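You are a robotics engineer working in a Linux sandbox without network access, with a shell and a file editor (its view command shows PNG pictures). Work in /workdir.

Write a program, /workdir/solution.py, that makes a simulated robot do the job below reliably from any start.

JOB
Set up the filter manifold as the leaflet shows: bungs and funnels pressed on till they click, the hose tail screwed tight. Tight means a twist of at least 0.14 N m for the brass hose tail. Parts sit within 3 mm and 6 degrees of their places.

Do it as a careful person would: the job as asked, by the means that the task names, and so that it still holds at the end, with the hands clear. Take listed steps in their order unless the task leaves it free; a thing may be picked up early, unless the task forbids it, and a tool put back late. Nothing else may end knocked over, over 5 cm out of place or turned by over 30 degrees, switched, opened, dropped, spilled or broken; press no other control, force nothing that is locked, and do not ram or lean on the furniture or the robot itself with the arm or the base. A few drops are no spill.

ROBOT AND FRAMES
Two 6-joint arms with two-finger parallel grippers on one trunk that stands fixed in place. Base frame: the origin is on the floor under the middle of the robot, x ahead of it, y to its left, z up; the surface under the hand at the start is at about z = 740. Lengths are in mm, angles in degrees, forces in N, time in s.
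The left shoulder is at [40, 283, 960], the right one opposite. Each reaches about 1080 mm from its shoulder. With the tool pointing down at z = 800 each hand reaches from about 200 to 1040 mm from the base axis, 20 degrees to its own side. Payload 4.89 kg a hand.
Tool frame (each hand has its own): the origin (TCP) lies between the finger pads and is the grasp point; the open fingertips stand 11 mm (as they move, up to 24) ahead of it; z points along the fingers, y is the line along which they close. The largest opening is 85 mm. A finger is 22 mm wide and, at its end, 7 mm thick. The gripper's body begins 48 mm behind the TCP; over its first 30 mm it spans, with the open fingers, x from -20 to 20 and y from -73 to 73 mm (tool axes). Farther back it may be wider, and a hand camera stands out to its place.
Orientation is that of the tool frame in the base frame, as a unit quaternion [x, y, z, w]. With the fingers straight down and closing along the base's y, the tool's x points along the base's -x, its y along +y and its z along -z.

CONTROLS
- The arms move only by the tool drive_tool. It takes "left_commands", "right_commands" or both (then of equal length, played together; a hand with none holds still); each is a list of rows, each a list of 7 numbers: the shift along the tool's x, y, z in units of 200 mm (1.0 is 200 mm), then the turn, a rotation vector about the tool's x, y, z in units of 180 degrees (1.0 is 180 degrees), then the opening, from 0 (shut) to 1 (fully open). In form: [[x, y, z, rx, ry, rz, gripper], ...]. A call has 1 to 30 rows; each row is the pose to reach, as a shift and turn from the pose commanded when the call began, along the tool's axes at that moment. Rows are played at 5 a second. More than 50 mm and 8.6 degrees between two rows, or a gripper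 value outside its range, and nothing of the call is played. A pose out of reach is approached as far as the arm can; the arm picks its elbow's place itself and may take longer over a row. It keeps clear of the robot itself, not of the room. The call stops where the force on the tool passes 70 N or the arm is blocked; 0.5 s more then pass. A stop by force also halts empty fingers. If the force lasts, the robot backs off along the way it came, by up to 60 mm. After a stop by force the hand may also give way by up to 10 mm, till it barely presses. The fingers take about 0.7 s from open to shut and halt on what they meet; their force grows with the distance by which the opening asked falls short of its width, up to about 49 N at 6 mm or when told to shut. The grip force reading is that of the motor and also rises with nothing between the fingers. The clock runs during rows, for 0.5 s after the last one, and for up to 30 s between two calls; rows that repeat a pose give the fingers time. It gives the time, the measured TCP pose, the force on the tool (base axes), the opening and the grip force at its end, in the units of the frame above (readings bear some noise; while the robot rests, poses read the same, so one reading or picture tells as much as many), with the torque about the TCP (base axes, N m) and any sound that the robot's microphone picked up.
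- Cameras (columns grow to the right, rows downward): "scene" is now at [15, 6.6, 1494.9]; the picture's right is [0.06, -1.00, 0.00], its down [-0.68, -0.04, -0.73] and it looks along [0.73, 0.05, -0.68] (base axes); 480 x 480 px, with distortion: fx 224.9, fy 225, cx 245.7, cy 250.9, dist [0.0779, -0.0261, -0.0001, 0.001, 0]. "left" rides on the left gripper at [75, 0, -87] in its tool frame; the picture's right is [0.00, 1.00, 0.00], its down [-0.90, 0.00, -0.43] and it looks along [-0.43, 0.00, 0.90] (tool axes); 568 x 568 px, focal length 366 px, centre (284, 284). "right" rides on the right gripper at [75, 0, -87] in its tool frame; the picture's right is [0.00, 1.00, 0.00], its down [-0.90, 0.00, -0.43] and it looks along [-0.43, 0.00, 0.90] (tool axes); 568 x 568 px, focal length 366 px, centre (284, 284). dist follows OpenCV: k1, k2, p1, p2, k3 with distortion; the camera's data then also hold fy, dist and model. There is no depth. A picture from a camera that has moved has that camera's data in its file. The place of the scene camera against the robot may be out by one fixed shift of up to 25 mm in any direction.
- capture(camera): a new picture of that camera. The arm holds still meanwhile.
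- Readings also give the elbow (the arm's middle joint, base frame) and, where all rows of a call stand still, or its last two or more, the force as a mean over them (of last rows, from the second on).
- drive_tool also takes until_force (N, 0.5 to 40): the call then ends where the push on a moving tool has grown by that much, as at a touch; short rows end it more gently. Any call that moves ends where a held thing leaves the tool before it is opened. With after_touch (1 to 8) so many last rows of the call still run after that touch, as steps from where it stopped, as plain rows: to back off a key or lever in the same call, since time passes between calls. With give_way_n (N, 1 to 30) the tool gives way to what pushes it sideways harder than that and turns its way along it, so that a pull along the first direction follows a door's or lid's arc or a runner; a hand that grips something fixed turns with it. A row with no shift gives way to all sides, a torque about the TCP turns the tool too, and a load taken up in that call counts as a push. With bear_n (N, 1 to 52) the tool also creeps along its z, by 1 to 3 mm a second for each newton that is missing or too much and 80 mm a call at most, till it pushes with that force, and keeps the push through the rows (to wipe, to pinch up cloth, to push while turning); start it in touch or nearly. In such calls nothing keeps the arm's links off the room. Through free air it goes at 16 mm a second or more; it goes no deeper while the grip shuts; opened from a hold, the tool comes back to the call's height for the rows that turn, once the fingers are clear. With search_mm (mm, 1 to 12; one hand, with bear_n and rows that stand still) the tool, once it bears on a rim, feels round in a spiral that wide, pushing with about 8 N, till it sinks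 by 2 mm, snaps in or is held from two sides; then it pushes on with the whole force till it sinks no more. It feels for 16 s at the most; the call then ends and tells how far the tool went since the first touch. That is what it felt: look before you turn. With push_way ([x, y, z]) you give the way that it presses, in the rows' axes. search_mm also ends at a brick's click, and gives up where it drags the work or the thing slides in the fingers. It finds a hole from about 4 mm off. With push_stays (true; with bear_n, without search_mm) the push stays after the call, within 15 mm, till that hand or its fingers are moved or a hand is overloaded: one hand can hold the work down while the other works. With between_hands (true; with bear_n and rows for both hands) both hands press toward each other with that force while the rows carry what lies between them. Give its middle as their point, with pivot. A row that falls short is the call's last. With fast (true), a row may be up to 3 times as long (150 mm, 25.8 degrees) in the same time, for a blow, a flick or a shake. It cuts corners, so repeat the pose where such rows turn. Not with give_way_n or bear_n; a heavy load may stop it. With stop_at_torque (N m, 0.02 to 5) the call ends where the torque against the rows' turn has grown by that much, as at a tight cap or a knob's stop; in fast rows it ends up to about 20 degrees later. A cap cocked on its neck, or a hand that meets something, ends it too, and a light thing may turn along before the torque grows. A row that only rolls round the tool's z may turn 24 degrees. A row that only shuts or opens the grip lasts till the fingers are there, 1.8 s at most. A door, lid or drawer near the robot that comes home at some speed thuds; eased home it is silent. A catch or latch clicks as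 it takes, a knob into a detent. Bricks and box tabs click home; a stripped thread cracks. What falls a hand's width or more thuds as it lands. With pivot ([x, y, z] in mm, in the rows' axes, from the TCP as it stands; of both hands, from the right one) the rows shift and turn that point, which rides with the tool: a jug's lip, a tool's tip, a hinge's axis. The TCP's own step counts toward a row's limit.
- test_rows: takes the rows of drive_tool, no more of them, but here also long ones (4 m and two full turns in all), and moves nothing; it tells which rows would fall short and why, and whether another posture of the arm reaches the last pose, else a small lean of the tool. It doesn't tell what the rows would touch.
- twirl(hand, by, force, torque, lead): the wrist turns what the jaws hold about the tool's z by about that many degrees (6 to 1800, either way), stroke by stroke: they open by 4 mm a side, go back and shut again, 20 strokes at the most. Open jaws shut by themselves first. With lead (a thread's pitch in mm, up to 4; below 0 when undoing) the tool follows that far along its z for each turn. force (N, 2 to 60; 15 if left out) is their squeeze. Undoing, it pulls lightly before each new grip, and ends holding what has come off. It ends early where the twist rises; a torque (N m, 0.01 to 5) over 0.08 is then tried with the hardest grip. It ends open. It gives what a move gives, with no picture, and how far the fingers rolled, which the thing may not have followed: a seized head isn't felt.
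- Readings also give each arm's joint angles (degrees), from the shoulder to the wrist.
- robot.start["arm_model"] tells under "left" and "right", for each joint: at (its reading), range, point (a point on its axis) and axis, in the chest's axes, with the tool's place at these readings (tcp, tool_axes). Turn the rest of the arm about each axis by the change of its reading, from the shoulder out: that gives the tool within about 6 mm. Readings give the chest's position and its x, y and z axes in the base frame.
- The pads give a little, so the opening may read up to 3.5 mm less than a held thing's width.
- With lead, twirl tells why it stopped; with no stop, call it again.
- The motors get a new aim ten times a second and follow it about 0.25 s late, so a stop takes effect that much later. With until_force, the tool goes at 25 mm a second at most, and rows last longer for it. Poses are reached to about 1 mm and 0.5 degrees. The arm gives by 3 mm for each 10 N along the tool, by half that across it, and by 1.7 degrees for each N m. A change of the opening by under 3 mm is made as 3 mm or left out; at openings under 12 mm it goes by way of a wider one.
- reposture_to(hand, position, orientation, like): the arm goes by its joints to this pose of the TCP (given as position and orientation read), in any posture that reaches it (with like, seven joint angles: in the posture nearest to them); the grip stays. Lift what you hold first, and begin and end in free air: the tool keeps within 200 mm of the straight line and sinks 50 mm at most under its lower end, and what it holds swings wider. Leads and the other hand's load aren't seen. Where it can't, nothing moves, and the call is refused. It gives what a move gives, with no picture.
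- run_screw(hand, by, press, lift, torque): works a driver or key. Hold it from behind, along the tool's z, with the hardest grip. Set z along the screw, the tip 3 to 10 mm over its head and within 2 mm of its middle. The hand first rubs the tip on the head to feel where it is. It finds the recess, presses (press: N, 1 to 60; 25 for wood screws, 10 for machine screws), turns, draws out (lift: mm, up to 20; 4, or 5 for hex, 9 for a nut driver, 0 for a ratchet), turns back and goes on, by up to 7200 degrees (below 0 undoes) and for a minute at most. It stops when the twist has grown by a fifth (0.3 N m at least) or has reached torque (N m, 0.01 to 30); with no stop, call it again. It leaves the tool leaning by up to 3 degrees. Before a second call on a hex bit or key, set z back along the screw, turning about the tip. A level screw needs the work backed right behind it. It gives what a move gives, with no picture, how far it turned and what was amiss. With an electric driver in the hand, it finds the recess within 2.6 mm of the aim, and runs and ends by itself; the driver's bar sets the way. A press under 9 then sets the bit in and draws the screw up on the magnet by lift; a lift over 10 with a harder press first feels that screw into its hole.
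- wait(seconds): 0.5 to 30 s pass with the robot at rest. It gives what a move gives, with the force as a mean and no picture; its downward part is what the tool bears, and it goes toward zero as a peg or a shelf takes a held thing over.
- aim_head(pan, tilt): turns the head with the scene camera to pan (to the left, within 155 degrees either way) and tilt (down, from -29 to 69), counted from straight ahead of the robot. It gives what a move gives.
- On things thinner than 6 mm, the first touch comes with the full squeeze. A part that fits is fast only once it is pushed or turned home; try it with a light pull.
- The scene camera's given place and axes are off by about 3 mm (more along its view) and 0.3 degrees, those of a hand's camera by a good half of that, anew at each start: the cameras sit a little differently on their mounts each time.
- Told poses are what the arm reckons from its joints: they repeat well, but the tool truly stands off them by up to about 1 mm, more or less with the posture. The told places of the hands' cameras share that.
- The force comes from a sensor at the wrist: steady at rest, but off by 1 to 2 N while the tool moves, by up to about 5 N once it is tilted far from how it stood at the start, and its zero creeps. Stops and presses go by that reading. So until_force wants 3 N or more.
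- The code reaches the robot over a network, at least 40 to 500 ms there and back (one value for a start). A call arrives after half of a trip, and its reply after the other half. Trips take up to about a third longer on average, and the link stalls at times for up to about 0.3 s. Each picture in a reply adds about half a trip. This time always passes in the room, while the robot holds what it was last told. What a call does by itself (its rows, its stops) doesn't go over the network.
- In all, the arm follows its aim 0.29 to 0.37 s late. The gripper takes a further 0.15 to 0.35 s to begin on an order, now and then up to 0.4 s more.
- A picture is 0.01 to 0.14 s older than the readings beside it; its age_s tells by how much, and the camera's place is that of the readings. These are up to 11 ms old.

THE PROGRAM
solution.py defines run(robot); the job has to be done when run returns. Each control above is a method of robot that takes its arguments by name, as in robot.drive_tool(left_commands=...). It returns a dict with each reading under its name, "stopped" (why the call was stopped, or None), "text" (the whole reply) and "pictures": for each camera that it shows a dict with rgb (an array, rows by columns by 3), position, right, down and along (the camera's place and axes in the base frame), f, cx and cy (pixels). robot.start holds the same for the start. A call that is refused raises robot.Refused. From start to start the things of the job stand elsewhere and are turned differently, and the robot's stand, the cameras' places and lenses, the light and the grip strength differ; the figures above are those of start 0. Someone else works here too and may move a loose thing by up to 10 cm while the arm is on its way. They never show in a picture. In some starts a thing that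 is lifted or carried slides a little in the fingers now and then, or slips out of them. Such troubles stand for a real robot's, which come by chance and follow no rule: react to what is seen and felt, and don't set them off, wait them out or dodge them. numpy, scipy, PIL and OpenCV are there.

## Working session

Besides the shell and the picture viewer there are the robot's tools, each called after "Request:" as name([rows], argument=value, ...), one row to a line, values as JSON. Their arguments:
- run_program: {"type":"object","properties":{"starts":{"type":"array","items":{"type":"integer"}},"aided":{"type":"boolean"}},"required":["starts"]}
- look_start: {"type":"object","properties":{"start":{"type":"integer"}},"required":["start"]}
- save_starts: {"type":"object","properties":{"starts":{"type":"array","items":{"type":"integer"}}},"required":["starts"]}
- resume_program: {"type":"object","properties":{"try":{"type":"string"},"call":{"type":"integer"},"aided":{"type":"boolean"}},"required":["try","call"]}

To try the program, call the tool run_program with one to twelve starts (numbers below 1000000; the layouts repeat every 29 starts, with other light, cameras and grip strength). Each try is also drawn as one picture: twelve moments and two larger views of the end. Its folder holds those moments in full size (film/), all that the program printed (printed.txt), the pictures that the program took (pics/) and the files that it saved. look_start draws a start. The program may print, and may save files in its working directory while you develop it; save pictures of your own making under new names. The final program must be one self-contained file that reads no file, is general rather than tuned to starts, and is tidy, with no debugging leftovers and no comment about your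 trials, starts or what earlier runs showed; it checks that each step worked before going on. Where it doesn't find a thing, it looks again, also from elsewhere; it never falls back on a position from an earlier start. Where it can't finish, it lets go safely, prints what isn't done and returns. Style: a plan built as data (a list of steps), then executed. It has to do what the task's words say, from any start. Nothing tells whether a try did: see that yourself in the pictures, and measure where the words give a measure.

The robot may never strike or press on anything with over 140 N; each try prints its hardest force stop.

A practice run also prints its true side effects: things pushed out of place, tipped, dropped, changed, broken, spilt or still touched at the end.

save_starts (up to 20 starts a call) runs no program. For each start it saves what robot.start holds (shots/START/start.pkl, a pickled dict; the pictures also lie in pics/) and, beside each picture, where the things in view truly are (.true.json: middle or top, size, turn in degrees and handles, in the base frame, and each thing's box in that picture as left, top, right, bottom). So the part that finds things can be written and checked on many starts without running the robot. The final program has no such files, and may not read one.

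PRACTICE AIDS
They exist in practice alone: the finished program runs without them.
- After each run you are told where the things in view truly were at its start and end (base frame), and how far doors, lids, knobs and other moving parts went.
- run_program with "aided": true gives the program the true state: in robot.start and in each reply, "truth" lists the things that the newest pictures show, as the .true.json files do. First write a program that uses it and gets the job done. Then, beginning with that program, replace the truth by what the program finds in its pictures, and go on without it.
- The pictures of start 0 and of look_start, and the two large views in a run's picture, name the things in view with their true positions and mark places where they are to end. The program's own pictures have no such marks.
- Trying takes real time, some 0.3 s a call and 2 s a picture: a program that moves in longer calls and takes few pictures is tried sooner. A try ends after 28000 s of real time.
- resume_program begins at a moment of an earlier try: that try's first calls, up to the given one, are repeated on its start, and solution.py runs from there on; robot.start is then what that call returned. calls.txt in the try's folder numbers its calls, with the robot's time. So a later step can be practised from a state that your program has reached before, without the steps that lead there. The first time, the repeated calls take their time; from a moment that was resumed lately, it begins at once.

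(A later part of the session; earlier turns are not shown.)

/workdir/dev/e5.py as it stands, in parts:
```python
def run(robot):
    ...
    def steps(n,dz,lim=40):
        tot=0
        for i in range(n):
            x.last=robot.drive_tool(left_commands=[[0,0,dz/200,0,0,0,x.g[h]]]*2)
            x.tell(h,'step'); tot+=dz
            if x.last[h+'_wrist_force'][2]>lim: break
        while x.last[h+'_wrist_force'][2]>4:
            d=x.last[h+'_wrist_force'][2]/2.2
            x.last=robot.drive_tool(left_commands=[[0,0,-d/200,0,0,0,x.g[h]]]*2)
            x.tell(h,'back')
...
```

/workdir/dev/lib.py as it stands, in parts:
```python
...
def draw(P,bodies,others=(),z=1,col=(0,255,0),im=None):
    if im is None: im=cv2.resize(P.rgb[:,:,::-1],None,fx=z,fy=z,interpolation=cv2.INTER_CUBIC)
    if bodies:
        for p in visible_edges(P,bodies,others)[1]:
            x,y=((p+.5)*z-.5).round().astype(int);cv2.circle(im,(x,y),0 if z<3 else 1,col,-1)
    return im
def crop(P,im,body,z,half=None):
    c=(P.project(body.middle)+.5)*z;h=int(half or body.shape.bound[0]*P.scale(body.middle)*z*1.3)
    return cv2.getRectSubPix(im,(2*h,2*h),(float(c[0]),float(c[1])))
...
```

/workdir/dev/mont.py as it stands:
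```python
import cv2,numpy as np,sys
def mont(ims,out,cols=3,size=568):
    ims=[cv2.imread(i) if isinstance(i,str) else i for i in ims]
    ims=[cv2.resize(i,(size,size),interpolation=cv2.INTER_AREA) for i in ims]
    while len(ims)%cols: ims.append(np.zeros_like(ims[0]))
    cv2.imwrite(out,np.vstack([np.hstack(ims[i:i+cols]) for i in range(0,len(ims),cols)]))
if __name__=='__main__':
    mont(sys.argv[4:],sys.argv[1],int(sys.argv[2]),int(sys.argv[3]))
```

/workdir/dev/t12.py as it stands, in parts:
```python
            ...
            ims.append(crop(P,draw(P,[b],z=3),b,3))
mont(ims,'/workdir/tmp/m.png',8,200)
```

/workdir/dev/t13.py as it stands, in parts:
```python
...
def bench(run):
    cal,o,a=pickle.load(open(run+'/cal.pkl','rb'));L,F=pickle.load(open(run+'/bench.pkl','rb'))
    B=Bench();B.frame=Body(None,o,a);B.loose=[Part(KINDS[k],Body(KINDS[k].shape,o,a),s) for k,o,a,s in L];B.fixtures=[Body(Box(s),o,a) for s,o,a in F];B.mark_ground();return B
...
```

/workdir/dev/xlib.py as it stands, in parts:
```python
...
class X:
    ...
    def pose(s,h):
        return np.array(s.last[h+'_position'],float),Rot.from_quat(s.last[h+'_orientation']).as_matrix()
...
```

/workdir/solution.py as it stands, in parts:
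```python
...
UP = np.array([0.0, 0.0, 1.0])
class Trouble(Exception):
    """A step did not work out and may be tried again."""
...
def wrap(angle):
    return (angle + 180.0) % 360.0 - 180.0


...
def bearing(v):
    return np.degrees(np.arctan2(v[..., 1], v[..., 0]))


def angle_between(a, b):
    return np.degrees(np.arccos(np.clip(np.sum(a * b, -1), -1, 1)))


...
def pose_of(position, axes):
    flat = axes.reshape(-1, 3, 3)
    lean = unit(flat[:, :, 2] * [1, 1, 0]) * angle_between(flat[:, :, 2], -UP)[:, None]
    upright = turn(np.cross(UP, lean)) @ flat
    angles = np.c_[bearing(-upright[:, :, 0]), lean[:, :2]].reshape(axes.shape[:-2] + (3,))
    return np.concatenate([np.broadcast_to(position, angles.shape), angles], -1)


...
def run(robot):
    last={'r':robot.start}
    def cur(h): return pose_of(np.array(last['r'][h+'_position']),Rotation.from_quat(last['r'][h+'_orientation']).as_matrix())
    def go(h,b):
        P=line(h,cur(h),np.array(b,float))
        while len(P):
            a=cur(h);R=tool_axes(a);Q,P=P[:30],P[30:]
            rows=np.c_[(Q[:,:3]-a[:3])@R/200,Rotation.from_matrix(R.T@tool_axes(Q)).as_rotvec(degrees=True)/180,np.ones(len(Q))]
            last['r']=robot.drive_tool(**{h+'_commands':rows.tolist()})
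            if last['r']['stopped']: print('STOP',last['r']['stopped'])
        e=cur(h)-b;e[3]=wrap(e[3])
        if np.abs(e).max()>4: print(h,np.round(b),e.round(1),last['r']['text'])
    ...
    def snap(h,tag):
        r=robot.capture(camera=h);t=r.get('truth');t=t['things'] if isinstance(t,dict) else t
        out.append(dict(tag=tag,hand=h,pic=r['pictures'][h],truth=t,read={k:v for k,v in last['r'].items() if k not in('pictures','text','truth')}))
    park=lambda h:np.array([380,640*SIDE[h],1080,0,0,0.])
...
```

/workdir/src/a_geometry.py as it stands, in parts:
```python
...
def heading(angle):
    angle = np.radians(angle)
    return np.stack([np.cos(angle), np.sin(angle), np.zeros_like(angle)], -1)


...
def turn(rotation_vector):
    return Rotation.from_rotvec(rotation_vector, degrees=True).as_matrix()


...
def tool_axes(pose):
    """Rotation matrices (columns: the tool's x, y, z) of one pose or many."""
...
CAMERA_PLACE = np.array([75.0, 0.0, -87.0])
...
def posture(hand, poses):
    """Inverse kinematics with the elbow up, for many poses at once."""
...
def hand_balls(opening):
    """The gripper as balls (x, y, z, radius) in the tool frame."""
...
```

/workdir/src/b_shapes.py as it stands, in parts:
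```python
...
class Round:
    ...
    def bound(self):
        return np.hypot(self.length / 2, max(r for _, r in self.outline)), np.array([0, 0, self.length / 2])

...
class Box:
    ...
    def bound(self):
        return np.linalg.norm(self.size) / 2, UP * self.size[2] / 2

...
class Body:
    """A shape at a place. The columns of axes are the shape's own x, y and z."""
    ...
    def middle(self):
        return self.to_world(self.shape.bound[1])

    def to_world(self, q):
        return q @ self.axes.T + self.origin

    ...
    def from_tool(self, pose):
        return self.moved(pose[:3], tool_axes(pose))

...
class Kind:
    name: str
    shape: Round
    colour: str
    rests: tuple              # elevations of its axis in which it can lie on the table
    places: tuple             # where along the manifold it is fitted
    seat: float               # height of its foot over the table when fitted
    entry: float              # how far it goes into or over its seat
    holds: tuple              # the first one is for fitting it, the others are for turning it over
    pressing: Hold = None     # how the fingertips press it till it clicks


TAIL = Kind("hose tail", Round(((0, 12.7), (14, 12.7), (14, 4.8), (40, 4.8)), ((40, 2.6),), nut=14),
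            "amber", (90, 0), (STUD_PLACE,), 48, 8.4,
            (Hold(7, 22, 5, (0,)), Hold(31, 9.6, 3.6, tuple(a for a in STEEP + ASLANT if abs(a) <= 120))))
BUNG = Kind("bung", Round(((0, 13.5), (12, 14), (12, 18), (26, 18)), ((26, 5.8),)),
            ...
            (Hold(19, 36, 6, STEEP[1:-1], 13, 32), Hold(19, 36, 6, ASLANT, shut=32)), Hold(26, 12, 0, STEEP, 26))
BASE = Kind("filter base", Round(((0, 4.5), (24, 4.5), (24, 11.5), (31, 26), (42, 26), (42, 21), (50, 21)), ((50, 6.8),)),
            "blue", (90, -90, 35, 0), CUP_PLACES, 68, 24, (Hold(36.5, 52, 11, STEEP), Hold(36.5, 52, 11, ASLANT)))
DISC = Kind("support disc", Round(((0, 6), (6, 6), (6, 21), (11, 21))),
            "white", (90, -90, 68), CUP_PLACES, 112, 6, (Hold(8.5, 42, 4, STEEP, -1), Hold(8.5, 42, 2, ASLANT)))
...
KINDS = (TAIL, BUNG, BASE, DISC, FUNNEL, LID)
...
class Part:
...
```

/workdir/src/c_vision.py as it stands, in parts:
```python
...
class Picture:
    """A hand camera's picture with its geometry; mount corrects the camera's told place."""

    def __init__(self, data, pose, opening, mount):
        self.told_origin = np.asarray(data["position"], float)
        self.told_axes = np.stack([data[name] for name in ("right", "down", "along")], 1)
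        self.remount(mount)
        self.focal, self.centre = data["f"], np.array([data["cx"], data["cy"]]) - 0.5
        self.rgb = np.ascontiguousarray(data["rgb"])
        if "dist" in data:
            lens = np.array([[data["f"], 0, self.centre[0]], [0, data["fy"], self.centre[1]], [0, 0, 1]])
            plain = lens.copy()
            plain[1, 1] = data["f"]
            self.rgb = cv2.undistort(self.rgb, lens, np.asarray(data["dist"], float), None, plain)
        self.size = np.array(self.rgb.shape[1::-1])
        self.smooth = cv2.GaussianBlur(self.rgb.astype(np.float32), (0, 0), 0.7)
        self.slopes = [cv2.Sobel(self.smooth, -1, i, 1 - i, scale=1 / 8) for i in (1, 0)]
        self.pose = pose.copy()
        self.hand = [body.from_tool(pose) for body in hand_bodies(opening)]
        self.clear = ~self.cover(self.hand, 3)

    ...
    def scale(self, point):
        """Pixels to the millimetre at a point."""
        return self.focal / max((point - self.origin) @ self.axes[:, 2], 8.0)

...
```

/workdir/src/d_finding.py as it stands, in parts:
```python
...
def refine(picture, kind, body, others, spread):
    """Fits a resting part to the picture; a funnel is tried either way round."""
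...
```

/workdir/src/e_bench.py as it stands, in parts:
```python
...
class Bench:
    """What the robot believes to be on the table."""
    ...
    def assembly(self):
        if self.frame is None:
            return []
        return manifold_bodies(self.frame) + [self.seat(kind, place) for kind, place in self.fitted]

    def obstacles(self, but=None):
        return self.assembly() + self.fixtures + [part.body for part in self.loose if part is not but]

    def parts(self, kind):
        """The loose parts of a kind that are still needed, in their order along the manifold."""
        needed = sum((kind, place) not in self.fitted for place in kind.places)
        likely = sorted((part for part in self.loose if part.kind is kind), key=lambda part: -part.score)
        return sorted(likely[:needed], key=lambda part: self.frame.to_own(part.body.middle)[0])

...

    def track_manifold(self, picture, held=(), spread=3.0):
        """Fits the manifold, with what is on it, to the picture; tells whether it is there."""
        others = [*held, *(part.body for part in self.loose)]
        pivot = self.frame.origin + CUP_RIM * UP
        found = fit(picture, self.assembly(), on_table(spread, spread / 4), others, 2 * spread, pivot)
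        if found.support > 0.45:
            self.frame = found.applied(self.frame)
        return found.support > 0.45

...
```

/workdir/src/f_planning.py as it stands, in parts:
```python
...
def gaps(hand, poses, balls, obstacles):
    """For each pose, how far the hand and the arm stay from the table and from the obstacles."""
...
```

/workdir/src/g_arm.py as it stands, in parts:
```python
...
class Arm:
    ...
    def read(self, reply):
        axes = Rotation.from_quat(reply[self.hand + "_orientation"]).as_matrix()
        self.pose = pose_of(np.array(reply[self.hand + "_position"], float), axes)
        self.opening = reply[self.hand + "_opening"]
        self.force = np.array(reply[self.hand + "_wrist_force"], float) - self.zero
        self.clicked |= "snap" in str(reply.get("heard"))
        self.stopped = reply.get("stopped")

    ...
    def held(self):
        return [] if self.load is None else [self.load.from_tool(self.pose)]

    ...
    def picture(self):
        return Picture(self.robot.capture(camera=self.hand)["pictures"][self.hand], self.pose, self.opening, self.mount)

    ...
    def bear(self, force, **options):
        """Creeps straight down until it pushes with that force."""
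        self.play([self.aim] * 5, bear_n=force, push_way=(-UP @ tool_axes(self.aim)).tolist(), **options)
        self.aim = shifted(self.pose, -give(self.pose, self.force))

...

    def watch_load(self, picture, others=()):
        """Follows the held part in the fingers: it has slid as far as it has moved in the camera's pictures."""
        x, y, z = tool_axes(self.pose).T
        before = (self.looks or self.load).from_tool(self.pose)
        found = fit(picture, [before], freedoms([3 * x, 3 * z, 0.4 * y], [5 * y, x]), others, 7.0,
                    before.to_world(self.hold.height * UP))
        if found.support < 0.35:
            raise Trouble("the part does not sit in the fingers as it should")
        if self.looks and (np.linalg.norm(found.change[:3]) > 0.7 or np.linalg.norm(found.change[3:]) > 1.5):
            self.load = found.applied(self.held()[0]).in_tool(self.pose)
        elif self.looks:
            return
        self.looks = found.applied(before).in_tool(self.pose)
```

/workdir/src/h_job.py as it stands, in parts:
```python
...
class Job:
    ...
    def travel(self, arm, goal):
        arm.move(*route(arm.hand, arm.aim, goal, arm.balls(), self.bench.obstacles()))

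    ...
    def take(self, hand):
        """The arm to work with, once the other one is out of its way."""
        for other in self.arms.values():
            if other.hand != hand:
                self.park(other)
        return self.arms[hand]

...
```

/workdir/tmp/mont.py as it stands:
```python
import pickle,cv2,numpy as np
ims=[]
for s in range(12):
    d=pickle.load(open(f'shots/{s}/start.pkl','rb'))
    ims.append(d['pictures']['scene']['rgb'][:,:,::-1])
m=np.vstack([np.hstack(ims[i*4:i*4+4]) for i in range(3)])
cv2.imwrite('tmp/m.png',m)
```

```bash
cd /workdir && sed -i 's/Hold(7, 22, 5, (0,))/Hold(7, 22, 4.5, (0,))/' src/b_shapes.py && df -h /workdir | tail -1 && du -sh runs && ls runs/014_start55 runs/014_start55/pics | head -30 && cat > dev/trace.py <<'E'


# ======== practice instrumentation (not part of the final program)
import sys as _sys, pickle as _pickle, time as _time, traceback as _tb
np.set_printoptions(suppress=True,linewidth=200,precision=1)
_LOG=open('log.txt','w');_PICS=[];_S={'truth':[],'n':0,'t':0,'job':None}
def _log(*a): print('%4d %6.1f'%(_S['n'],_S['t']),*a,file=_LOG,flush=True)
def _who():
    f=_sys._getframe(2);n=[]
    while f and len(n)<9:
        if f.f_code.co_name not in('wrapper','play','follow','run','_run','<module>','<listcomp>') and 'self' in f.f_locals and isinstance(f.f_locals['self'],(Arm,Job)): n.append(f.f_code.co_name)
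        f=f.f_back
    return '<'.join(n[:3])
class _Robot:
    def __init__(s,r): s.r=r;s.start=r.start;s.Refused=r.Refused
    def __getattr__(s,name):
        def call(**kw):
            r=getattr(s.r,name)(**kw);_S['n']+=1;_S['t']=r.get('time_s',_S['t'])
            if name=='capture':
                t=r.get('truth');_S['truth']=(t['things'] if isinstance(t,dict) else t) or [];_S['pic']=r['pictures'][kw['camera']]
            else:
                h=kw.get('hand') or ('left' if 'left_commands' in kw else 'right')
                p=pose_of(np.array(r[h+'_position']),Rotation.from_quat(r[h+'_orientation']).as_matrix())
                ex={k:v for k,v in r.items() if k not in('text','pictures','truth','stopped','time_s') and not k.startswith(('left','right','chest','head'))}
                _log('  ',h[0],_who(),len(kw.get(h+'_commands',[])),{k:v for k,v in kw.items() if 'comm' not in k and k not in('hand','push_way')} or '',p,'F',r[h+'_wrist_force'],'o',r[h+'_opening'],str(r['stopped'])[:60] if r['stopped'] else '',ex or '')
            return r
        return call
_KN={'hose tail':'brass','bung':'bung','filter base':'base','support disc':'disc','funnel':'amber','lid':'lid'}
def _err(kind,body):
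    c=[t for t in _S['truth'] if _KN[kind.name] in t['name']]
    if not c: return ''
    t=min(c,key=lambda t:np.linalg.norm(t['centre']-body.middle))
    return 'ERR %s tilt %.1f true %s'%(body.middle-t['centre'],angle_between(body.axis,UP),t['tilt'])
def _b(b): return None if b is None else (b.origin.copy(),b.axes.copy())
def _wrap(cls,name,after=None,before=None):
    f=getattr(cls,name)
    def wrapper(*a,**k):
        if before: before(*a,**k)
        r=f(*a,**k)
        if after: after(r,*a,**k)
        return r
    setattr(cls,name,wrapper)
def _kindof(body): return [k for k in KINDS if k.shape is body.shape][0]
def _pic(r,arm):
    B=_S['job'].bench
    _PICS.append(dict(n=_S['n'],who=_who(),hand=arm.hand,pose=arm.pose.copy(),opening=arm.opening,mount=arm.mount.copy(),truth=_S['truth'],data={k:v for k,v in _S['pic'].items() if k!='rgb'},
        frame=_b(B.frame),fitted=[(KINDS.index(k),p) for k,p in B.fitted],loose=[(KINDS.index(p.kind),*_b(p.body)) for p in B.loose],fixtures=[(f.shape.size,*_b(f)) for f in B.fixtures],
        load=arm.load and (KINDS.index(_kindof(arm.load)),*_b(arm.load)),hold=arm.hold and arm.hold.height))
    _log('  ',arm.hand[0],'PICTURE',len(_PICS)-1,_who())
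_wrap(Arm,'picture',_pic)
_fit0=fit
def fit(*a,**k):
    r=_fit0(*a,**k);_S['fit']=r;return r
def _f(): r=_S['fit'];return 'sup %.2f n %d ch %s'%(r.support,r.count,r.change)
_wrap(Bench,'confirm',lambda r,s,pic,part,*a:(_sys._getframe(2).f_code.co_name!='absorb' or not r) and _log('      confirm',part.kind.name,part.body.middle,r,_f(),_err(part.kind,part.body)))
def _man(r,s,*a,**k):
    t=[t for t in _S['truth'] if 'manif' in t['name']]
    _log('      manifold',r,_f(),*(('ERR',s.frame.to_world(np.array([17.3,0,0]))[:2]-t[0]['centre'][:2],'%.1f'%wrap(bearing(s.frame.axes[:,0])-t[0]['yaw'])) if t else()))
_wrap(Bench,'track_manifold',_man)
_wrap(Arm,'watch_load',lambda r,s,*a:_log('      load',_f(),_err(_kindof(s.load),s.held()[0])))
_wrap(Job,'install',None,lambda s,k,p:_log('=====',k.name,p))
_wrap(Job,'pick',None,lambda s,arm,part,leg:_log('--- pick',part.kind.name,part.body.middle,part.body.axis,leg.hand,leg.hold.height,leg.pick,leg.put,leg.final))
_wrap(Job,'survey',lambda r,s:_log('survey',s.bench.frame.origin,[a.mount for a in s.arms.values()],[(p.kind.name,p.body.middle.round().tolist(),round(p.score,2)) for p in s.bench.loose]))
_wrap(Job,'__init__',lambda r,s,*a:_S.update(job=s))
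_ti=Trouble.__init__
def _tinit(s,*a): Exception.__init__(s,*a);_log('!!!!!',type(s).__name__,*a);_S.setdefault('troubles',[]).append('%d:%s'%(_S['n'],a[0][:48]))
Trouble.__init__=_tinit
_run=run
def run(robot):
    t=_time.time()
    try: _run(_Robot(robot))
    except Exception: _log(_tb.format_exc());print(_tb.format_exc()[-300:])
    _pickle.dump(_PICS,open('pics.pkl','wb'))
    print('calls',_S['n'],'pics',len(_PICS),'real %.0f'%(_time.time()-t),'cpu %.0f'%_time.process_time(),_S.get('troubles',''))
E
cat > build.sh <<'E'
#!/bin/bash
cd /workdir; cat src/*.py "$@" > solution.py; python3 -m pyflakes solution.py 2>/dev/null; python3 -c "import ast;ast.parse(open('solution.py').read())"; wc -l solution.py
E
chmod +x build.sh; ./build.sh dev/trace.py; cd dev; OMP_NUM_THREADS=1 timeout 400 python3 t13.py | sed 's/BU:.*FU:\(.*\)FU:\(.*\)FU:\(.*\)LI.*LI.*LI.*/ \1| \2| \3/'
```

```text
/dev/vda        252G  2.1G   80G   3% /
560M	runs
runs/014_start55:
bench.pkl
cal.pkl
calls.txt
film
film.png
pics
printed.txt
solution.py
views.pkl

runs/014_start55/pics:
000_left.json
000_left.png
000_right.json
000_right.png
000_scene.json
000_scene.png
004_left.json
004_left.png
006_left.json
006_left.png
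008_left.json
008_left.png
011_left.json
011_left.png
013_left.json
013_left.png
016_left.json
016_left.png
1472 solution.py
_start29 6s HO:l40/50 r0/0  r42/45 l0/0 | r39/50 l4/4 | r39/50 r15/15 
_start30 8s HO:r40/50 l0/0  r10/1 l52/34 | r52/34 | r42/45 l0/0 
_start31 8s HO:r40/50 l0/0  r39/50 l0/0 | r1/1 l52/34 | r43/45 r0/0 
_start32 6s HO:l14/14 l40/49 l0/0  l38/50 l0/0 | r1/1 l52/34 | r30/1 l52/34 
_start33 6s HO:l39/50 l0/0  r1/1 l52/34 | r42/50 l0/0 | r52/34 
_start34 6s HO:r39/50 r0/0  r38/49 l0/0 | r52/34 | r42/50 l0/0 
_start36 7s HO:r0/0 r39/50 r0/0  r2/1 l52/34 | r43/45 l0/0 | r2/1 l52/34 
_start39 5s HO:r39/50 r0/0  r42/50 l4/4 | r37/50 l4/4 | r52/34 
_start41 6s HO:r40/50 l0/0  r2/1 r15/12 r52/34 | r52/34 | l52/34 
_start42 5s HO:r39/50 l0/0  r42/50 l0/0 | r12/12 l52/34 | l43/45 l4/4 
_start44 9s HO:r39/50 l0/0  l39/49 l42/45 r0/0 | r52/34 | l0/0 
_start47 9s HO:r0/0 l40/49 l0/0  l42/50 l0/0 | r42/45 l0/0 | r2/1 l52/34 
_start49 9s HO:r10/0 r40/49 r0/0  l39/50 l0/0 | r42/45 l0/0 | r52/34 
_start50 8s HO:l40/50 r0/0  l1/1 l52/34 | r10/1 l52/34 | l39/50 l0/0 
_start51 8s HO:r40/49 r0/0  l2/1 r52/34 | r52/34 | r1/1 r52/34 
_start55 7s HO:l0/0 l40/50 r0/0  l52/34 | r42/45 l0/0 | r52/34 
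```

Request:
run_program(starts=[33], aided=true)

```text
start 33: the program ran to its end; ended at 105 s after 55 calls; force stops 0; side effects: none; picture: runs/015_start33/film.png
truly, at the start (base frame, mm): steel manifold middle [700.0, 122.0, 779.0], turned -90.0 degrees; blue filter base middle [502.0, 315.0, 765.0], turned -108.0 degrees; white support disc middle [615.0, 445.0, 776.0], turned -90.0 degrees; funnel lid middle [753.0, -300.0, 753.0], turned -93.0 degrees; blue filter base middle [612.0, 567.0, 765.0], turned -89.0 degrees; white support disc middle [690.0, 445.0, 776.0], turned -90.0 degrees; funnel lid middle [980.0, -206.0, 753.0], turned 90.0 degrees; blue filter base middle [778.0, 546.0, 765.0], turned -112.0 degrees; white support disc middle [765.0, 445.0, 776.0], turned -90.0 degrees; funnel lid middle [853.0, 84.0, 753.0], turned 32.0 degrees; red bung middle [575.0, 301.0, 753.0], turned 7.0 degrees; amber funnel middle [591.0, -276.0, 767.0], turned -22.0 degrees; red bung middle [810.0, 167.0, 753.0], turned 112.0 degrees; amber funnel middle [760.0, -135.0, 767.0], turned -70.0 degrees; red bung middle [845.0, 290.0, 753.0], turned 65.0 degrees; amber funnel middle [583.0, 225.0, 767.0], turned -165.0 degrees
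truly, at the end (base frame, mm): steel manifold middle [700.0, 122.0, 779.0], turned -90.0 degrees; funnel lid middle [753.0, -300.0, 753.0], turned -93.0 degrees; funnel lid middle [980.0, -206.0, 753.0], turned 90.0 degrees; amber funnel middle [591.0, -276.0, 767.0], turned -22.0 degrees; amber funnel middle [760.0, -135.0, 767.0], turned -70.0 degrees; amber funnel middle [583.0, 225.0, 767.0], turned -165.0 degrees; brass hose tail middle [573.0, -33.0, 760.0], turned 60.0 degrees
install
    self.pick(arm, part, leg)
    ~~~~~~~~~^^^^^^^^^^^^^^^^
  File "solution.py", line 1437, in wrapper
    r=f(*a,**k)
  File "solution.py", line 1280, in pick
    raise Trouble(f"the {part.kind.name} is not between the fingers")
<run_path>.Trouble: the hose tail is not between the fingers

calls 55 pics 21 real 79 cpu 9 ['55:the hose tail is not between the fingers']
```

```bash
cd /workdir && wc -l src/*; sed -n '/survey \[/,$p' runs/015_start33/log.txt | cut -c1-230 | head -50; ls runs/015_start33/pics | tail -8
```

```text
  159 src/a_geometry.py
  233 src/b_shapes.py
  179 src/c_vision.py
  211 src/d_finding.py
  102 src/e_bench.py
  182 src/f_planning.py
  132 src/g_arm.py
  200 src/h_job.py
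 1398 total
058_left.json
058_left.png
064_left.json
064_left.png
067_left.json
067_left.png
071_left.json
071_left.png
```

```bash
cd /workdir && tail -n +30 runs/015_start33/log.txt | cut -c1-250 | head -48; head -c 600 runs/015_start33/calls.txt; ls runs/015_start33/pics/*.png | xargs -n1 basename | tr '\n' ' '
```

```text
  30   59.9    l move<travel<view 13  [698.5 194.5 986.6  90.2   0.2 -15. ] F [0.6, 0.3, -0.5] o 85.2  
  31   59.9    l PICTURE 13 view<survey
  31   59.9       confirm support disc [440.1 324.1 747.4] False sup 0.07 n 40 ch [ 1.3 -0.4  0.   0.   0.   0.3] ERR [-174.9 -120.9  -28.6] tilt 22.0 true 0
  31   59.9 --- pick hose tail [601.8   8.5 751. ] [0.2 1.  0. ] left 31 [607.5  32.  766.8  76.5  -9.3 -38.9] [561.3 -27.1 784.2 -30.   43.3 -25. ] False
  32   67.9    l move<travel<pick 5  [616.1  75.8 820.5  76.9  -9.6 -38.9] F [1.4, 0.4, -0.4] o 31.6  
  33   67.9    l PICTURE 14 pick<install
  33   67.9       confirm hose tail [602.5   9.4 751. ] True sup 0.59 n 107 ch [-0.  0.  0.  0.  0.  0.] 
  34   69.6    l move<pick<install 1  [619.1  76.4 820.5  76.6  -9.1 -38.8] F [1.4, 0.0, -0.4] o 31.6  
  35   73.3    l feel<pick<install 14 {'until_force': 8} [607.7  32.8 766.5  77.1  -8.8 -38.9] F [1.3, 0.3, -0.7] o 31.6  
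  36   73.3    l PICTURE 15 pick<install
  36   73.3       confirm hose tail [602.5   9.6 751. ] True sup 0.45 n 159 ch [ 0.   0.2  0.   0.   0.  -1.1] 
  37   75.0    l move<settle<pick 1  [609.2  33.1 766.5  75.9  -9.5 -38.7] F [1.3, 0.4, -0.4] o 31.6  
  38   76.1    l move<settle<pick 1  [609.1  33.  766.6  75.9  -9.5 -38.7] F [1.2, -0.2, -0.8] o 31.6  
  39   77.2    l move<settle<pick 1  [608.   32.8 766.5  75.9  -9.5 -38.7] F [0.7, 0.1, -0.3] o 31.6  
  40   79.3    l set_opening<pick<install 3  [608.2  32.8 766.6  75.5  -9.9 -38.7] F [1.5, -0.4, -0.3] o 11.2  
  41   79.3    l PICTURE 16 pick<install
  41   79.3       load sup 0.66 n 148 ch [ 0.6  0.1  2.4 -0.4  0.2 -0.1] 
  42   80.8    l move<pick<install 1  [608.1  32.9 812.   75.6  -9.9 -38.8] F [1.3, 0.6, -1.5] o 11.2  
  43   86.1    l move<travel<set_down 22  [561.6 -26.6 903.5 -29.8  43.2 -25. ] F [-1.1, -1.2, 0.0] o 11.2  
  44   87.4    l move<travel<set_down 2  [560.7 -26.6 829.5 -29.8  43.2 -25. ] F [-1.3, -1.7, -0.1] o 11.2  
  45   87.4    l PICTURE 17 set_down<install
  45   87.4       load sup 0.67 n 144 ch [ 2.  -1.4  0.9 -0.1 -0.6  0.3] 
  46   89.0    l move<set_down<install 1  [559.6 -25.8 795.  -30.   43.  -24.6] F [-1.5, -1.1, -0.6] o 11.2  
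  47   90.7    l feel<set_down<install 4 {'until_force': 4} [559.9 -26.  783.5 -30.   43.  -24.5] F [-0.9, -1.3, 0.0] o 11.2 stopped in row 4 (left hand): the force on the tool changed  {'stopped in row 4 (left hand)': "the force on the tool changed 
  48   92.8    l set_opening<let_go<withdraw 3  [559.9 -26.  783.5 -30.   43.  -24.5] F [-1.4, -1.3, 0.1] o 31.6  
  49   94.1    l move<withdraw<set_down 2  [513.5   0.6 829.2 -30.   43.1 -24.6] F [-0.9, -1.4, -0.1] o 31.6  
  50   94.1    l PICTURE 18 set_down<install
  50   94.1       confirm hose tail [575. -35. 760.] False sup 0.38 n 118 ch [-2.1  0.3  0.   0.   0.  -0.7] 
  50   94.1 --- pick hose tail [573.  -34.5 760. ] [0. 0. 1.] left 7 [573.  -34.5 766.3 -60.2   0.   -0. ] [700.7 -46.6 814.3 -59.8   0.   -0. ] True
  51   98.3    l move<travel<pick 12  [573.5 -34.4 836.4 -60.4   0.1   0.1] F [-0.1, 0.2, 0.2] o 44.9  
  52   98.3    l PICTURE 19 pick<install
  52   98.3       confirm hose tail [572.8 -34.4 760. ] True sup 0.48 n 133 ch [-0.   0.   0.   0.   0.  -0.1] 
  53  100.1    l move<pick<install 1  [572.2 -34.3 836.4 -60.4   0.1   0.1] F [-0.2, 0.2, 0.0] o 44.9  
  54  104.0    l feel<pick<install 15 {'until_force': 8} [573.  -34.5 766.4 -60.4   0.1   0.1] F [-0.2, 0.5, -0.1] o 44.9  
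  55  104.0    l PICTURE 20 pick<install
  55  104.0       confirm hose tail [572.8 -34.4 760. ] False sup 0.31 n 200 ch [ 0.1 -0.3  0.   0.   0.   0.6] 
  55  104.0 !!!!! Trouble the hose tail is not between the fingers
  55  104.0 Traceback (most recent call last):
  File "solution.py", line 1469, in run
    try: _run(_Robot(robot))
         ~~~~^^^^^^^^^^^^^^^
  File "solution.py", line 1398, in run
    step(job, *arguments)
    ~~~~^^^^^^^^^^^^^^^^^
  File "solution.py", line 1368, in install
    self.pick(arm, part, leg)
    ~~~~~~~~~^^^^^^^^^^^^^^^^
  File "solution.py", line 1437, in wrapper
1 2.8 s drive_tool
2 4.3 s drive_tool
3 4.6 s capture
4 7.5 s drive_tool
5 7.8 s capture
6 9.9 s drive_tool
7 10.1 s capture
8 13.0 s drive_tool
9 13.3 s capture
10 16.8 s drive_tool
11 20.0 s drive_tool
12 20.3 s capture
13 22.4 s drive_tool
14 22.7 s capture
15 25.3 s drive_tool
16 25.6 s capture
17 27.6 s drive_tool
18 28.0 s capture
19 32.9 s drive_tool
20 33.2 s capture
21 36.8 s drive_tool
22 37.1 s capture
23 40.8 s drive_tool
24 41.0 s capture
25 46.3 s drive_tool
26 51.1 s drive_tool
27 51.4 s capture
28 55.8 s drive_tool
29 56.2 s capture
30 59.9 s drive_tool
31 60.2 s capture
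32 67.000_left.png 000_right.png 000_scene.png 003_left.png 006_left.png 008_left.png 011_left.png 015_right.png 017_right.png 020_right.png 022_right.png 025_right.png 027_right.png 030_right.png 034_left.png 037_left.png 040_left.png 043_left.png 047_left.png 053_left.png 058_left.png 064_left.png 067_left.png 071_left.png 
```

```bash
cd /workdir && cat >> dev/lib.py <<'E'
def tryload(run):
    run=run if run.startswith('/') else glob.glob('/workdir/runs/%s*'%run)[0]
    M=pickle.load(open(run+'/pics.pkl','rb'));F=[f for f in sorted(glob.glob(run+'/pics/*.png'),key=lambda f:int(os.path.basename(f).split('_')[0])) if not os.path.basename(f).startswith('000')]
    for m,f in zip(M,F[-len(M):]): m['file']=f
    return M
def pic(m):
    return Picture({**m['data'],'rgb':cv2.imread(m['file'])[:,:,::-1]},m['pose'],m['opening'],m['mount'])
def benchof(m):
    B=Bench();B.frame=m['frame'] and Body(None,*m['frame']);B.loose=[Part(KINDS[k],Body(KINDS[k].shape,o,a)) for k,o,a in m['loose']];B.fixtures=[Body(Box(s),o,a) for s,o,a in m['fixtures']]
    B.fitted=[(KINDS[k],p) for k,p in m['fitted']];B.rack=B.fixtures[0] if B.fixtures else None;return B
def heldof(m): return [Body(KINDS[m['load'][0]].shape,*m['load'][1:]).from_tool(m['pose'])] if m['load'] else []
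E
cat > dev/show.py <<'E'
from lib import *
M=tryload(sys.argv[1]);mode=sys.argv[2];ims=[]
for i in sys.argv[3:]:
    m=M[int(i)];P=pic(m);B=benchof(m);H=heldof(m);bodies=H+B.assembly()+[p.body for p in B.loose]
    if mode[0]=='f':
        im=draw(P,[],z=1)
        if 'o' in mode: im=draw(P,bodies,im=im)
    else:
        b=min(H+[p.body for p in B.loose]+B.assembly()[8:],key=lambda b:np.linalg.norm(b.middle-m['pose'][:3]))
        im=crop(P,draw(P,[b] if 'o' in mode else [],z=4),b,4)
    im=cv2.resize(im,(520,520),interpolation=cv2.INTER_AREA);cv2.putText(im,i,(4,18),0,.6,(0,255,255),2);ims.append(im)
mont(ims,'/workdir/tmp/m.png',min(3,len(ims)),520)
E
cd dev; python3 show.py 015 co 14 15 16 17 19 20
```

```text
(no output)
```

View /workdir/tmp/m.png

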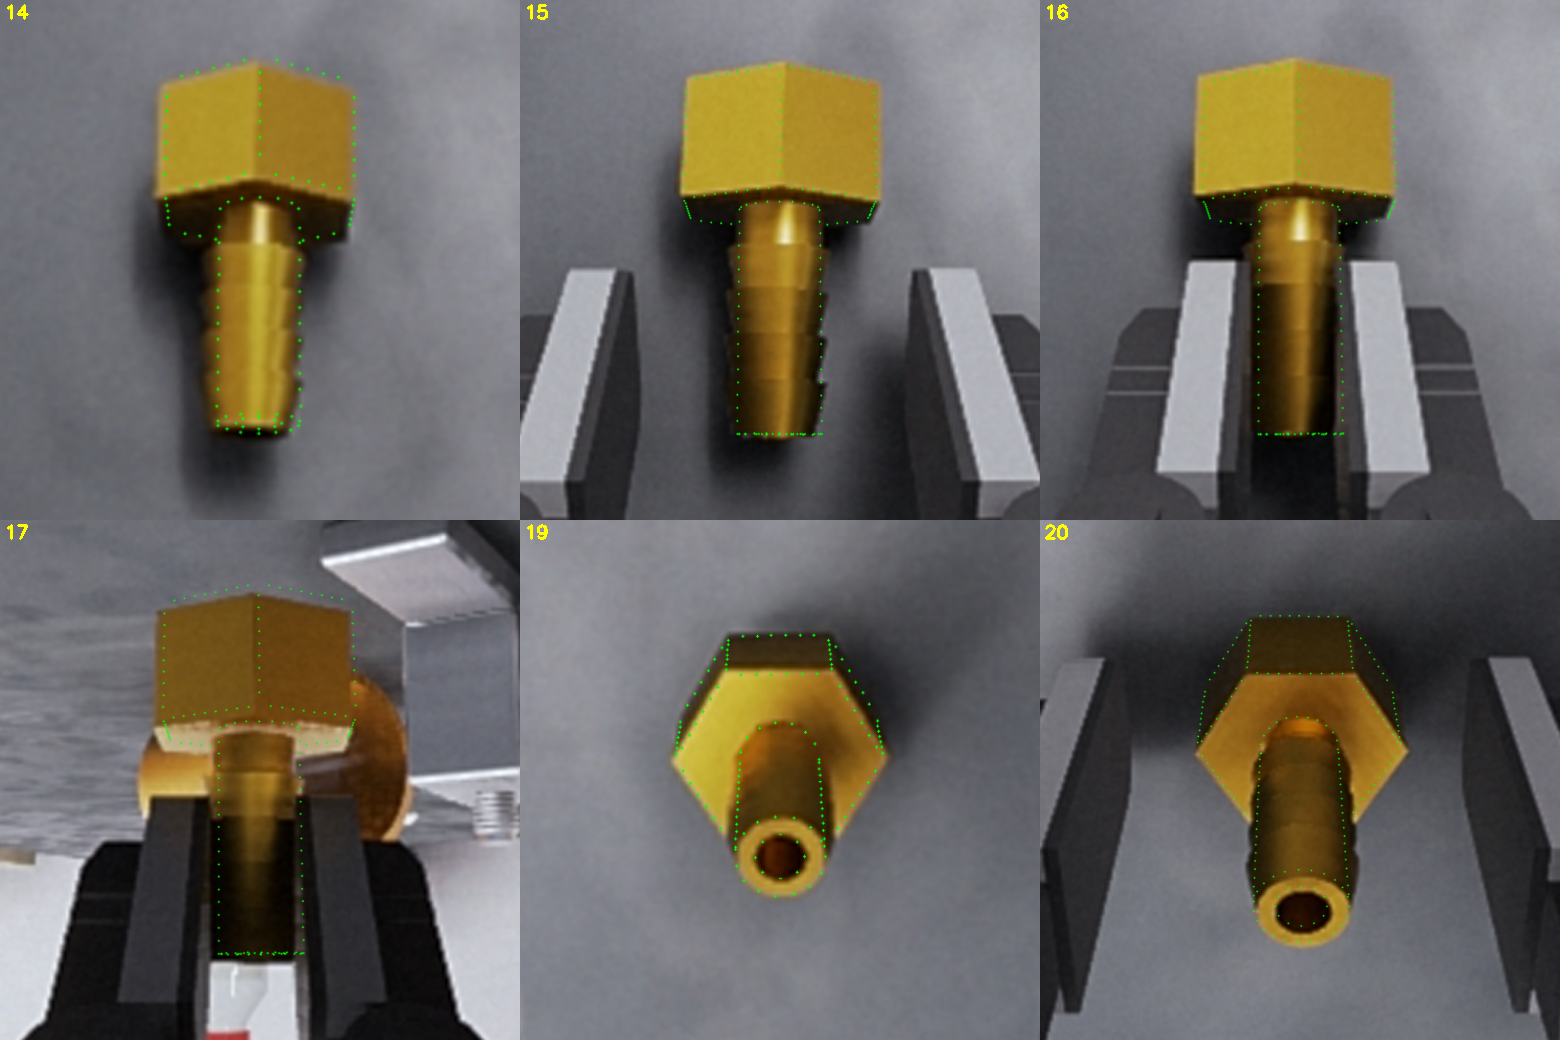

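```bash
cd /workdir && cat > dev/collect2.py <<'E'


def closeups(job):
    B=job.bench
    ang=np.array(np.meshgrid(np.arange(-180,180,15.),np.arange(-50,51,10.),np.arange(-50,51,10.))).reshape(3,-1).T
    ang=ang[np.hypot(ang[:,1],ang[:,2])<53]
    for kind in KINDS:
        part=min(B.parts(kind),key=lambda p:p.body.middle[0]);hand='left' if part.body.middle[1]>0 else 'right'
        arm=job.take(hand)
        for az,el in((0,85),(30,50),(150,25),(270,50),(60,20),(200,55)):
            poses=np.c_[np.zeros((len(ang),3)),ang];axes=tool_axes(poses);ray=axes@turn([0,-22,0])@UP
            poses[:,:3]=part.body.middle-(150 if kind is not FUNNEL else 175)*ray-axes@CAMERA_PLACE
            want=-(heading(az)*np.cos(np.radians(el))+UP*np.sin(np.radians(el)))
            c=angle_between(ray,want)+1e3*(posture(hand,poses)['spare']<10);best=np.argsort(c)[:300]
            fl,gap=gaps(hand,poses[best],hand_balls(85),B.obstacles());ok=best[(fl>12)&(gap>12)&(c[best]<30)]
            if len(ok):
                try: job.travel(arm,poses[ok[0]]);arm.picture();_PICS[-1]['target']=B.loose.index(part)
                except Trouble: pass
PLAN=[PLAN[0],('',closeups,())]
E
./build.sh dev/trace.py dev/collect2.py
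```

```text
1491 solution.py
```

Request:
run_program(starts=[35,37,54], aided=true)

```text
start 35: the program ran to its end; ended at 373 s after 134 calls; force stops 0; side effects: none; picture: runs/016_start35/film.png
truly, at the start (base frame, mm): steel manifold middle [750.0, 123.0, 779.0], turned -90.0 degrees; blue filter base middle [724.0, 524.0, 765.0], turned -69.0 degrees; white support disc middle [665.0, 445.0, 776.0], turned -90.0 degrees; funnel lid middle [621.0, -236.0, 753.0], turned -88.0 degrees; blue filter base middle [582.0, 255.0, 765.0], turned 167.0 degrees; white support disc middle [740.0, 445.0, 776.0], turned -90.0 degrees; funnel lid middle [731.0, -141.0, 753.0], turned -49.0 degrees; blue filter base middle [896.0, 256.0, 765.0], turned -27.0 degrees; white support disc middle [815.0, 445.0, 776.0], turned -90.0 degrees; funnel lid middle [910.0, -8.0, 753.0], turned 27.0 degrees; red bung middle [566.0, 378.0, 753.0], turned 66.0 degrees; amber funnel middle [613.0, -142.0, 767.0], turned -161.0 degrees; red bung middle [600.0, 40.0, 753.0], turned 91.0 degrees; amber funnel middle [826.0, -154.0, 774.0], turned -115.0 degrees; red bung middle [544.0, 59.0, 753.0], turned -177.0 degrees; amber funnel middle [784.0, -327.0, 767.0], turned 86.0 degrees
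truly, at the end (base frame, mm): steel manifold middle [750.0, 123.0, 779.0], turned -90.0 degrees; blue filter base middle [724.0, 524.0, 765.0], turned -69.0 degrees; white support disc middle [665.0, 445.0, 776.0], turned -90.0 degrees; funnel lid middle [621.0, -236.0, 753.0], turned -88.0 degrees; blue filter base middle [582.0, 255.0, 765.0], turned 167.0 degrees; white support disc middle [740.0, 445.0, 776.0], turned -90.0 degrees; funnel lid middle [731.0, -141.0, 753.0], turned -49.0 degrees; blue filter base middle [896.0, 256.0, 765.0], turned -27.0 degrees; white support disc middle [815.0, 445.0, 776.0], turned -90.0 degrees; funnel lid middle [910.0, -8.0, 753.0], turned 27.0 degrees; red bung middle [566.0, 378.0, 753.0], turned 66.0 degrees; amber funnel middle [613.0, -142.0, 767.0], turned -161.0 degrees; red bung middle [600.0, 40.0, 753.0], turned 91.0 degrees; amber funnel middle [826.0, -154.0, 774.0], turned -115.0 degrees; red bung middle [544.0, 59.0, 753.0], turned -177.0 degrees; amber funnel middle [784.0, -327.0, 767.0], turned 86.0 degrees
calls 134 pics 50 real 246 cpu 10

start 37: the program ran to its end; ended at 353 s after 129 calls; force stops 0; side effects: none; picture: runs/016_start37/film.png
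truly, at the start (base frame, mm): steel manifold middle [750.0, 72.0, 779.0], turned -90.0 degrees; blue filter base middle [559.0, 287.0, 765.0], turned 124.0 degrees; white support disc middle [667.0, 393.0, 776.0], turned -89.0 degrees; funnel lid middle [844.0, -299.0, 753.0], turned 96.0 degrees; blue filter base middle [879.0, 141.0, 765.0], turned 35.0 degrees; white support disc middle [742.0, 394.0, 776.0], turned -89.0 degrees; funnel lid middle [626.0, -209.0, 753.0], turned -117.0 degrees; blue filter base middle [852.0, 520.0, 765.0], turned 163.0 degrees; white support disc middle [817.0, 394.0, 776.0], turned -89.0 degrees; funnel lid middle [894.0, -133.0, 753.0], turned -85.0 degrees; red bung middle [552.0, 367.0, 753.0], turned -148.0 degrees; amber funnel middle [589.0, -302.0, 767.0], turned -80.0 degrees; red bung middle [606.0, 30.0, 753.0], turned 54.0 degrees; amber funnel middle [617.0, -96.0, 767.0], turned -64.0 degrees; red bung middle [567.0, 124.0, 753.0], turned 147.0 degrees; amber funnel middle [763.0, -170.0, 767.0], turned 127.0 degrees
truly, at the end (base frame, mm): steel manifold middle [750.0, 72.0, 779.0], turned -90.0 degrees; blue filter base middle [559.0, 287.0, 765.0], turned 124.0 degrees; white support disc middle [667.0, 393.0, 776.0], turned -89.0 degrees; funnel lid middle [844.0, -299.0, 753.0], turned 96.0 degrees; blue filter base middle [879.0, 141.0, 765.0], turned 35.0 degrees; white support disc middle [742.0, 394.0, 776.0], turned -89.0 degrees; funnel lid middle [626.0, -209.0, 753.0], turned -117.0 degrees; blue filter base middle [852.0, 520.0, 765.0], turned 163.0 degrees; white support disc middle [817.0, 394.0, 776.0], turned -89.0 degrees; funnel lid middle [894.0, -133.0, 753.0], turned -85.0 degrees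; red bung middle [552.0, 367.0, 753.0], turned -148.0 degrees; amber funnel middle [589.0, -302.0, 767.0], turned -80.0 degrees; red bung middle [606.0, 30.0, 753.0], turned 54.0 degrees; amber funnel middle [617.0, -96.0, 767.0], turned -64.0 degrees; red bung middle [567.0, 124.0, 753.0], turned 147.0 degrees; amber funnel middle [763.0, -170.0, 767.0], turned 127.0 degrees
calls 129 pics 50 real 238 cpu 11

start 54: the program ran to its end; ended at 356 s after 138 calls; force stops 0; side effects: none; picture: runs/016_start54/film.png
truly, at the start (base frame, mm): steel manifold middle [751.0, 93.0, 779.0], turned -89.0 degrees; blue filter base middle [869.0, 216.0, 765.0], turned 145.0 degrees; white support disc middle [620.0, 435.0, 776.0], turned -86.0 degrees; funnel lid middle [532.0, -57.0, 753.0], turned 119.0 degrees; blue filter base middle [949.0, 324.0, 765.0], turned -167.0 degrees; white support disc middle [694.0, 440.0, 776.0], turned -86.0 degrees; funnel lid middle [628.0, -339.0, 753.0], turned -59.0 degrees; blue filter base middle [601.0, 212.0, 765.0], turned -70.0 degrees; white support disc middle [769.0, 446.0, 776.0], turned -86.0 degrees; funnel lid middle [909.0, -350.0, 753.0], turned 50.0 degrees; red bung middle [625.0, -80.0, 753.0], turned -4.0 degrees; amber funnel middle [680.0, -234.0, 767.0], turned -158.0 degrees; red bung middle [588.0, 102.0, 753.0], turned 126.0 degrees; amber funnel middle [631.0, 7.0, 767.0], turned 8.0 degrees; red bung middle [543.0, 288.0, 753.0], turned 134.0 degrees; amber funnel middle [870.0, 28.0, 767.0], turned -68.0 degrees
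truly, at the end (base frame, mm): steel manifold middle [751.0, 93.0, 779.0], turned -89.0 degrees; blue filter base middle [869.0, 216.0, 765.0], turned 145.0 degrees; white support disc middle [620.0, 435.0, 776.0], turned -86.0 degrees; funnel lid middle [532.0, -57.0, 753.0], turned 119.0 degrees; blue filter base middle [949.0, 324.0, 765.0], turned -167.0 degrees; white support disc middle [694.0, 440.0, 776.0], turned -86.0 degrees; blue filter base middle [601.0, 212.0, 765.0], turned -70.0 degrees; white support disc middle [769.0, 446.0, 776.0], turned -86.0 degrees; funnel lid middle [909.0, -350.0, 753.0], turned 50.0 degrees; red bung middle [625.0, -80.0, 753.0], turned -4.0 degrees; red bung middle [588.0, 102.0, 753.0], turned 126.0 degrees; amber funnel middle [631.0, 7.0, 767.0], turned 8.0 degrees; red bung middle [543.0, 288.0, 753.0], turned 134.0 degrees; amber funnel middle [870.0, 28.0, 767.0], turned -68.0 degrees; brass hose tail middle [927.0, -234.0, 751.0], turned 160.0 degrees
calls 138 pics 50 real 242 cpu 11
```

```bash
cd /workdir && cat > dev/t15.py <<'E'
from lib import *
ims=[]
M=tryload('016_start37')
for kn in (1,2,3,4,5):
    ms=[m for m in M if 'target' in m and m['loose'][m['target']][0]==kn]
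    for m in (ms[0],ms[2],ms[4],ms[3]):
        P=pic(m);B=benchof(m);p=B.loose[m['target']];b,f=refine(P,p.kind,p.body,B.obstacles(p),4)
        ims.append(crop(P,draw(P,[b],z=4),b,4,half=b.shape.bound[0]*P.scale(b.middle)*4*1.08))
mont(ims[:12],'/workdir/tmp/m.png',4,470);mont(ims[12:],'/workdir/tmp/m2.png',4,470)
E
cd dev; python3 t15.py
```

```text
(no output)
```

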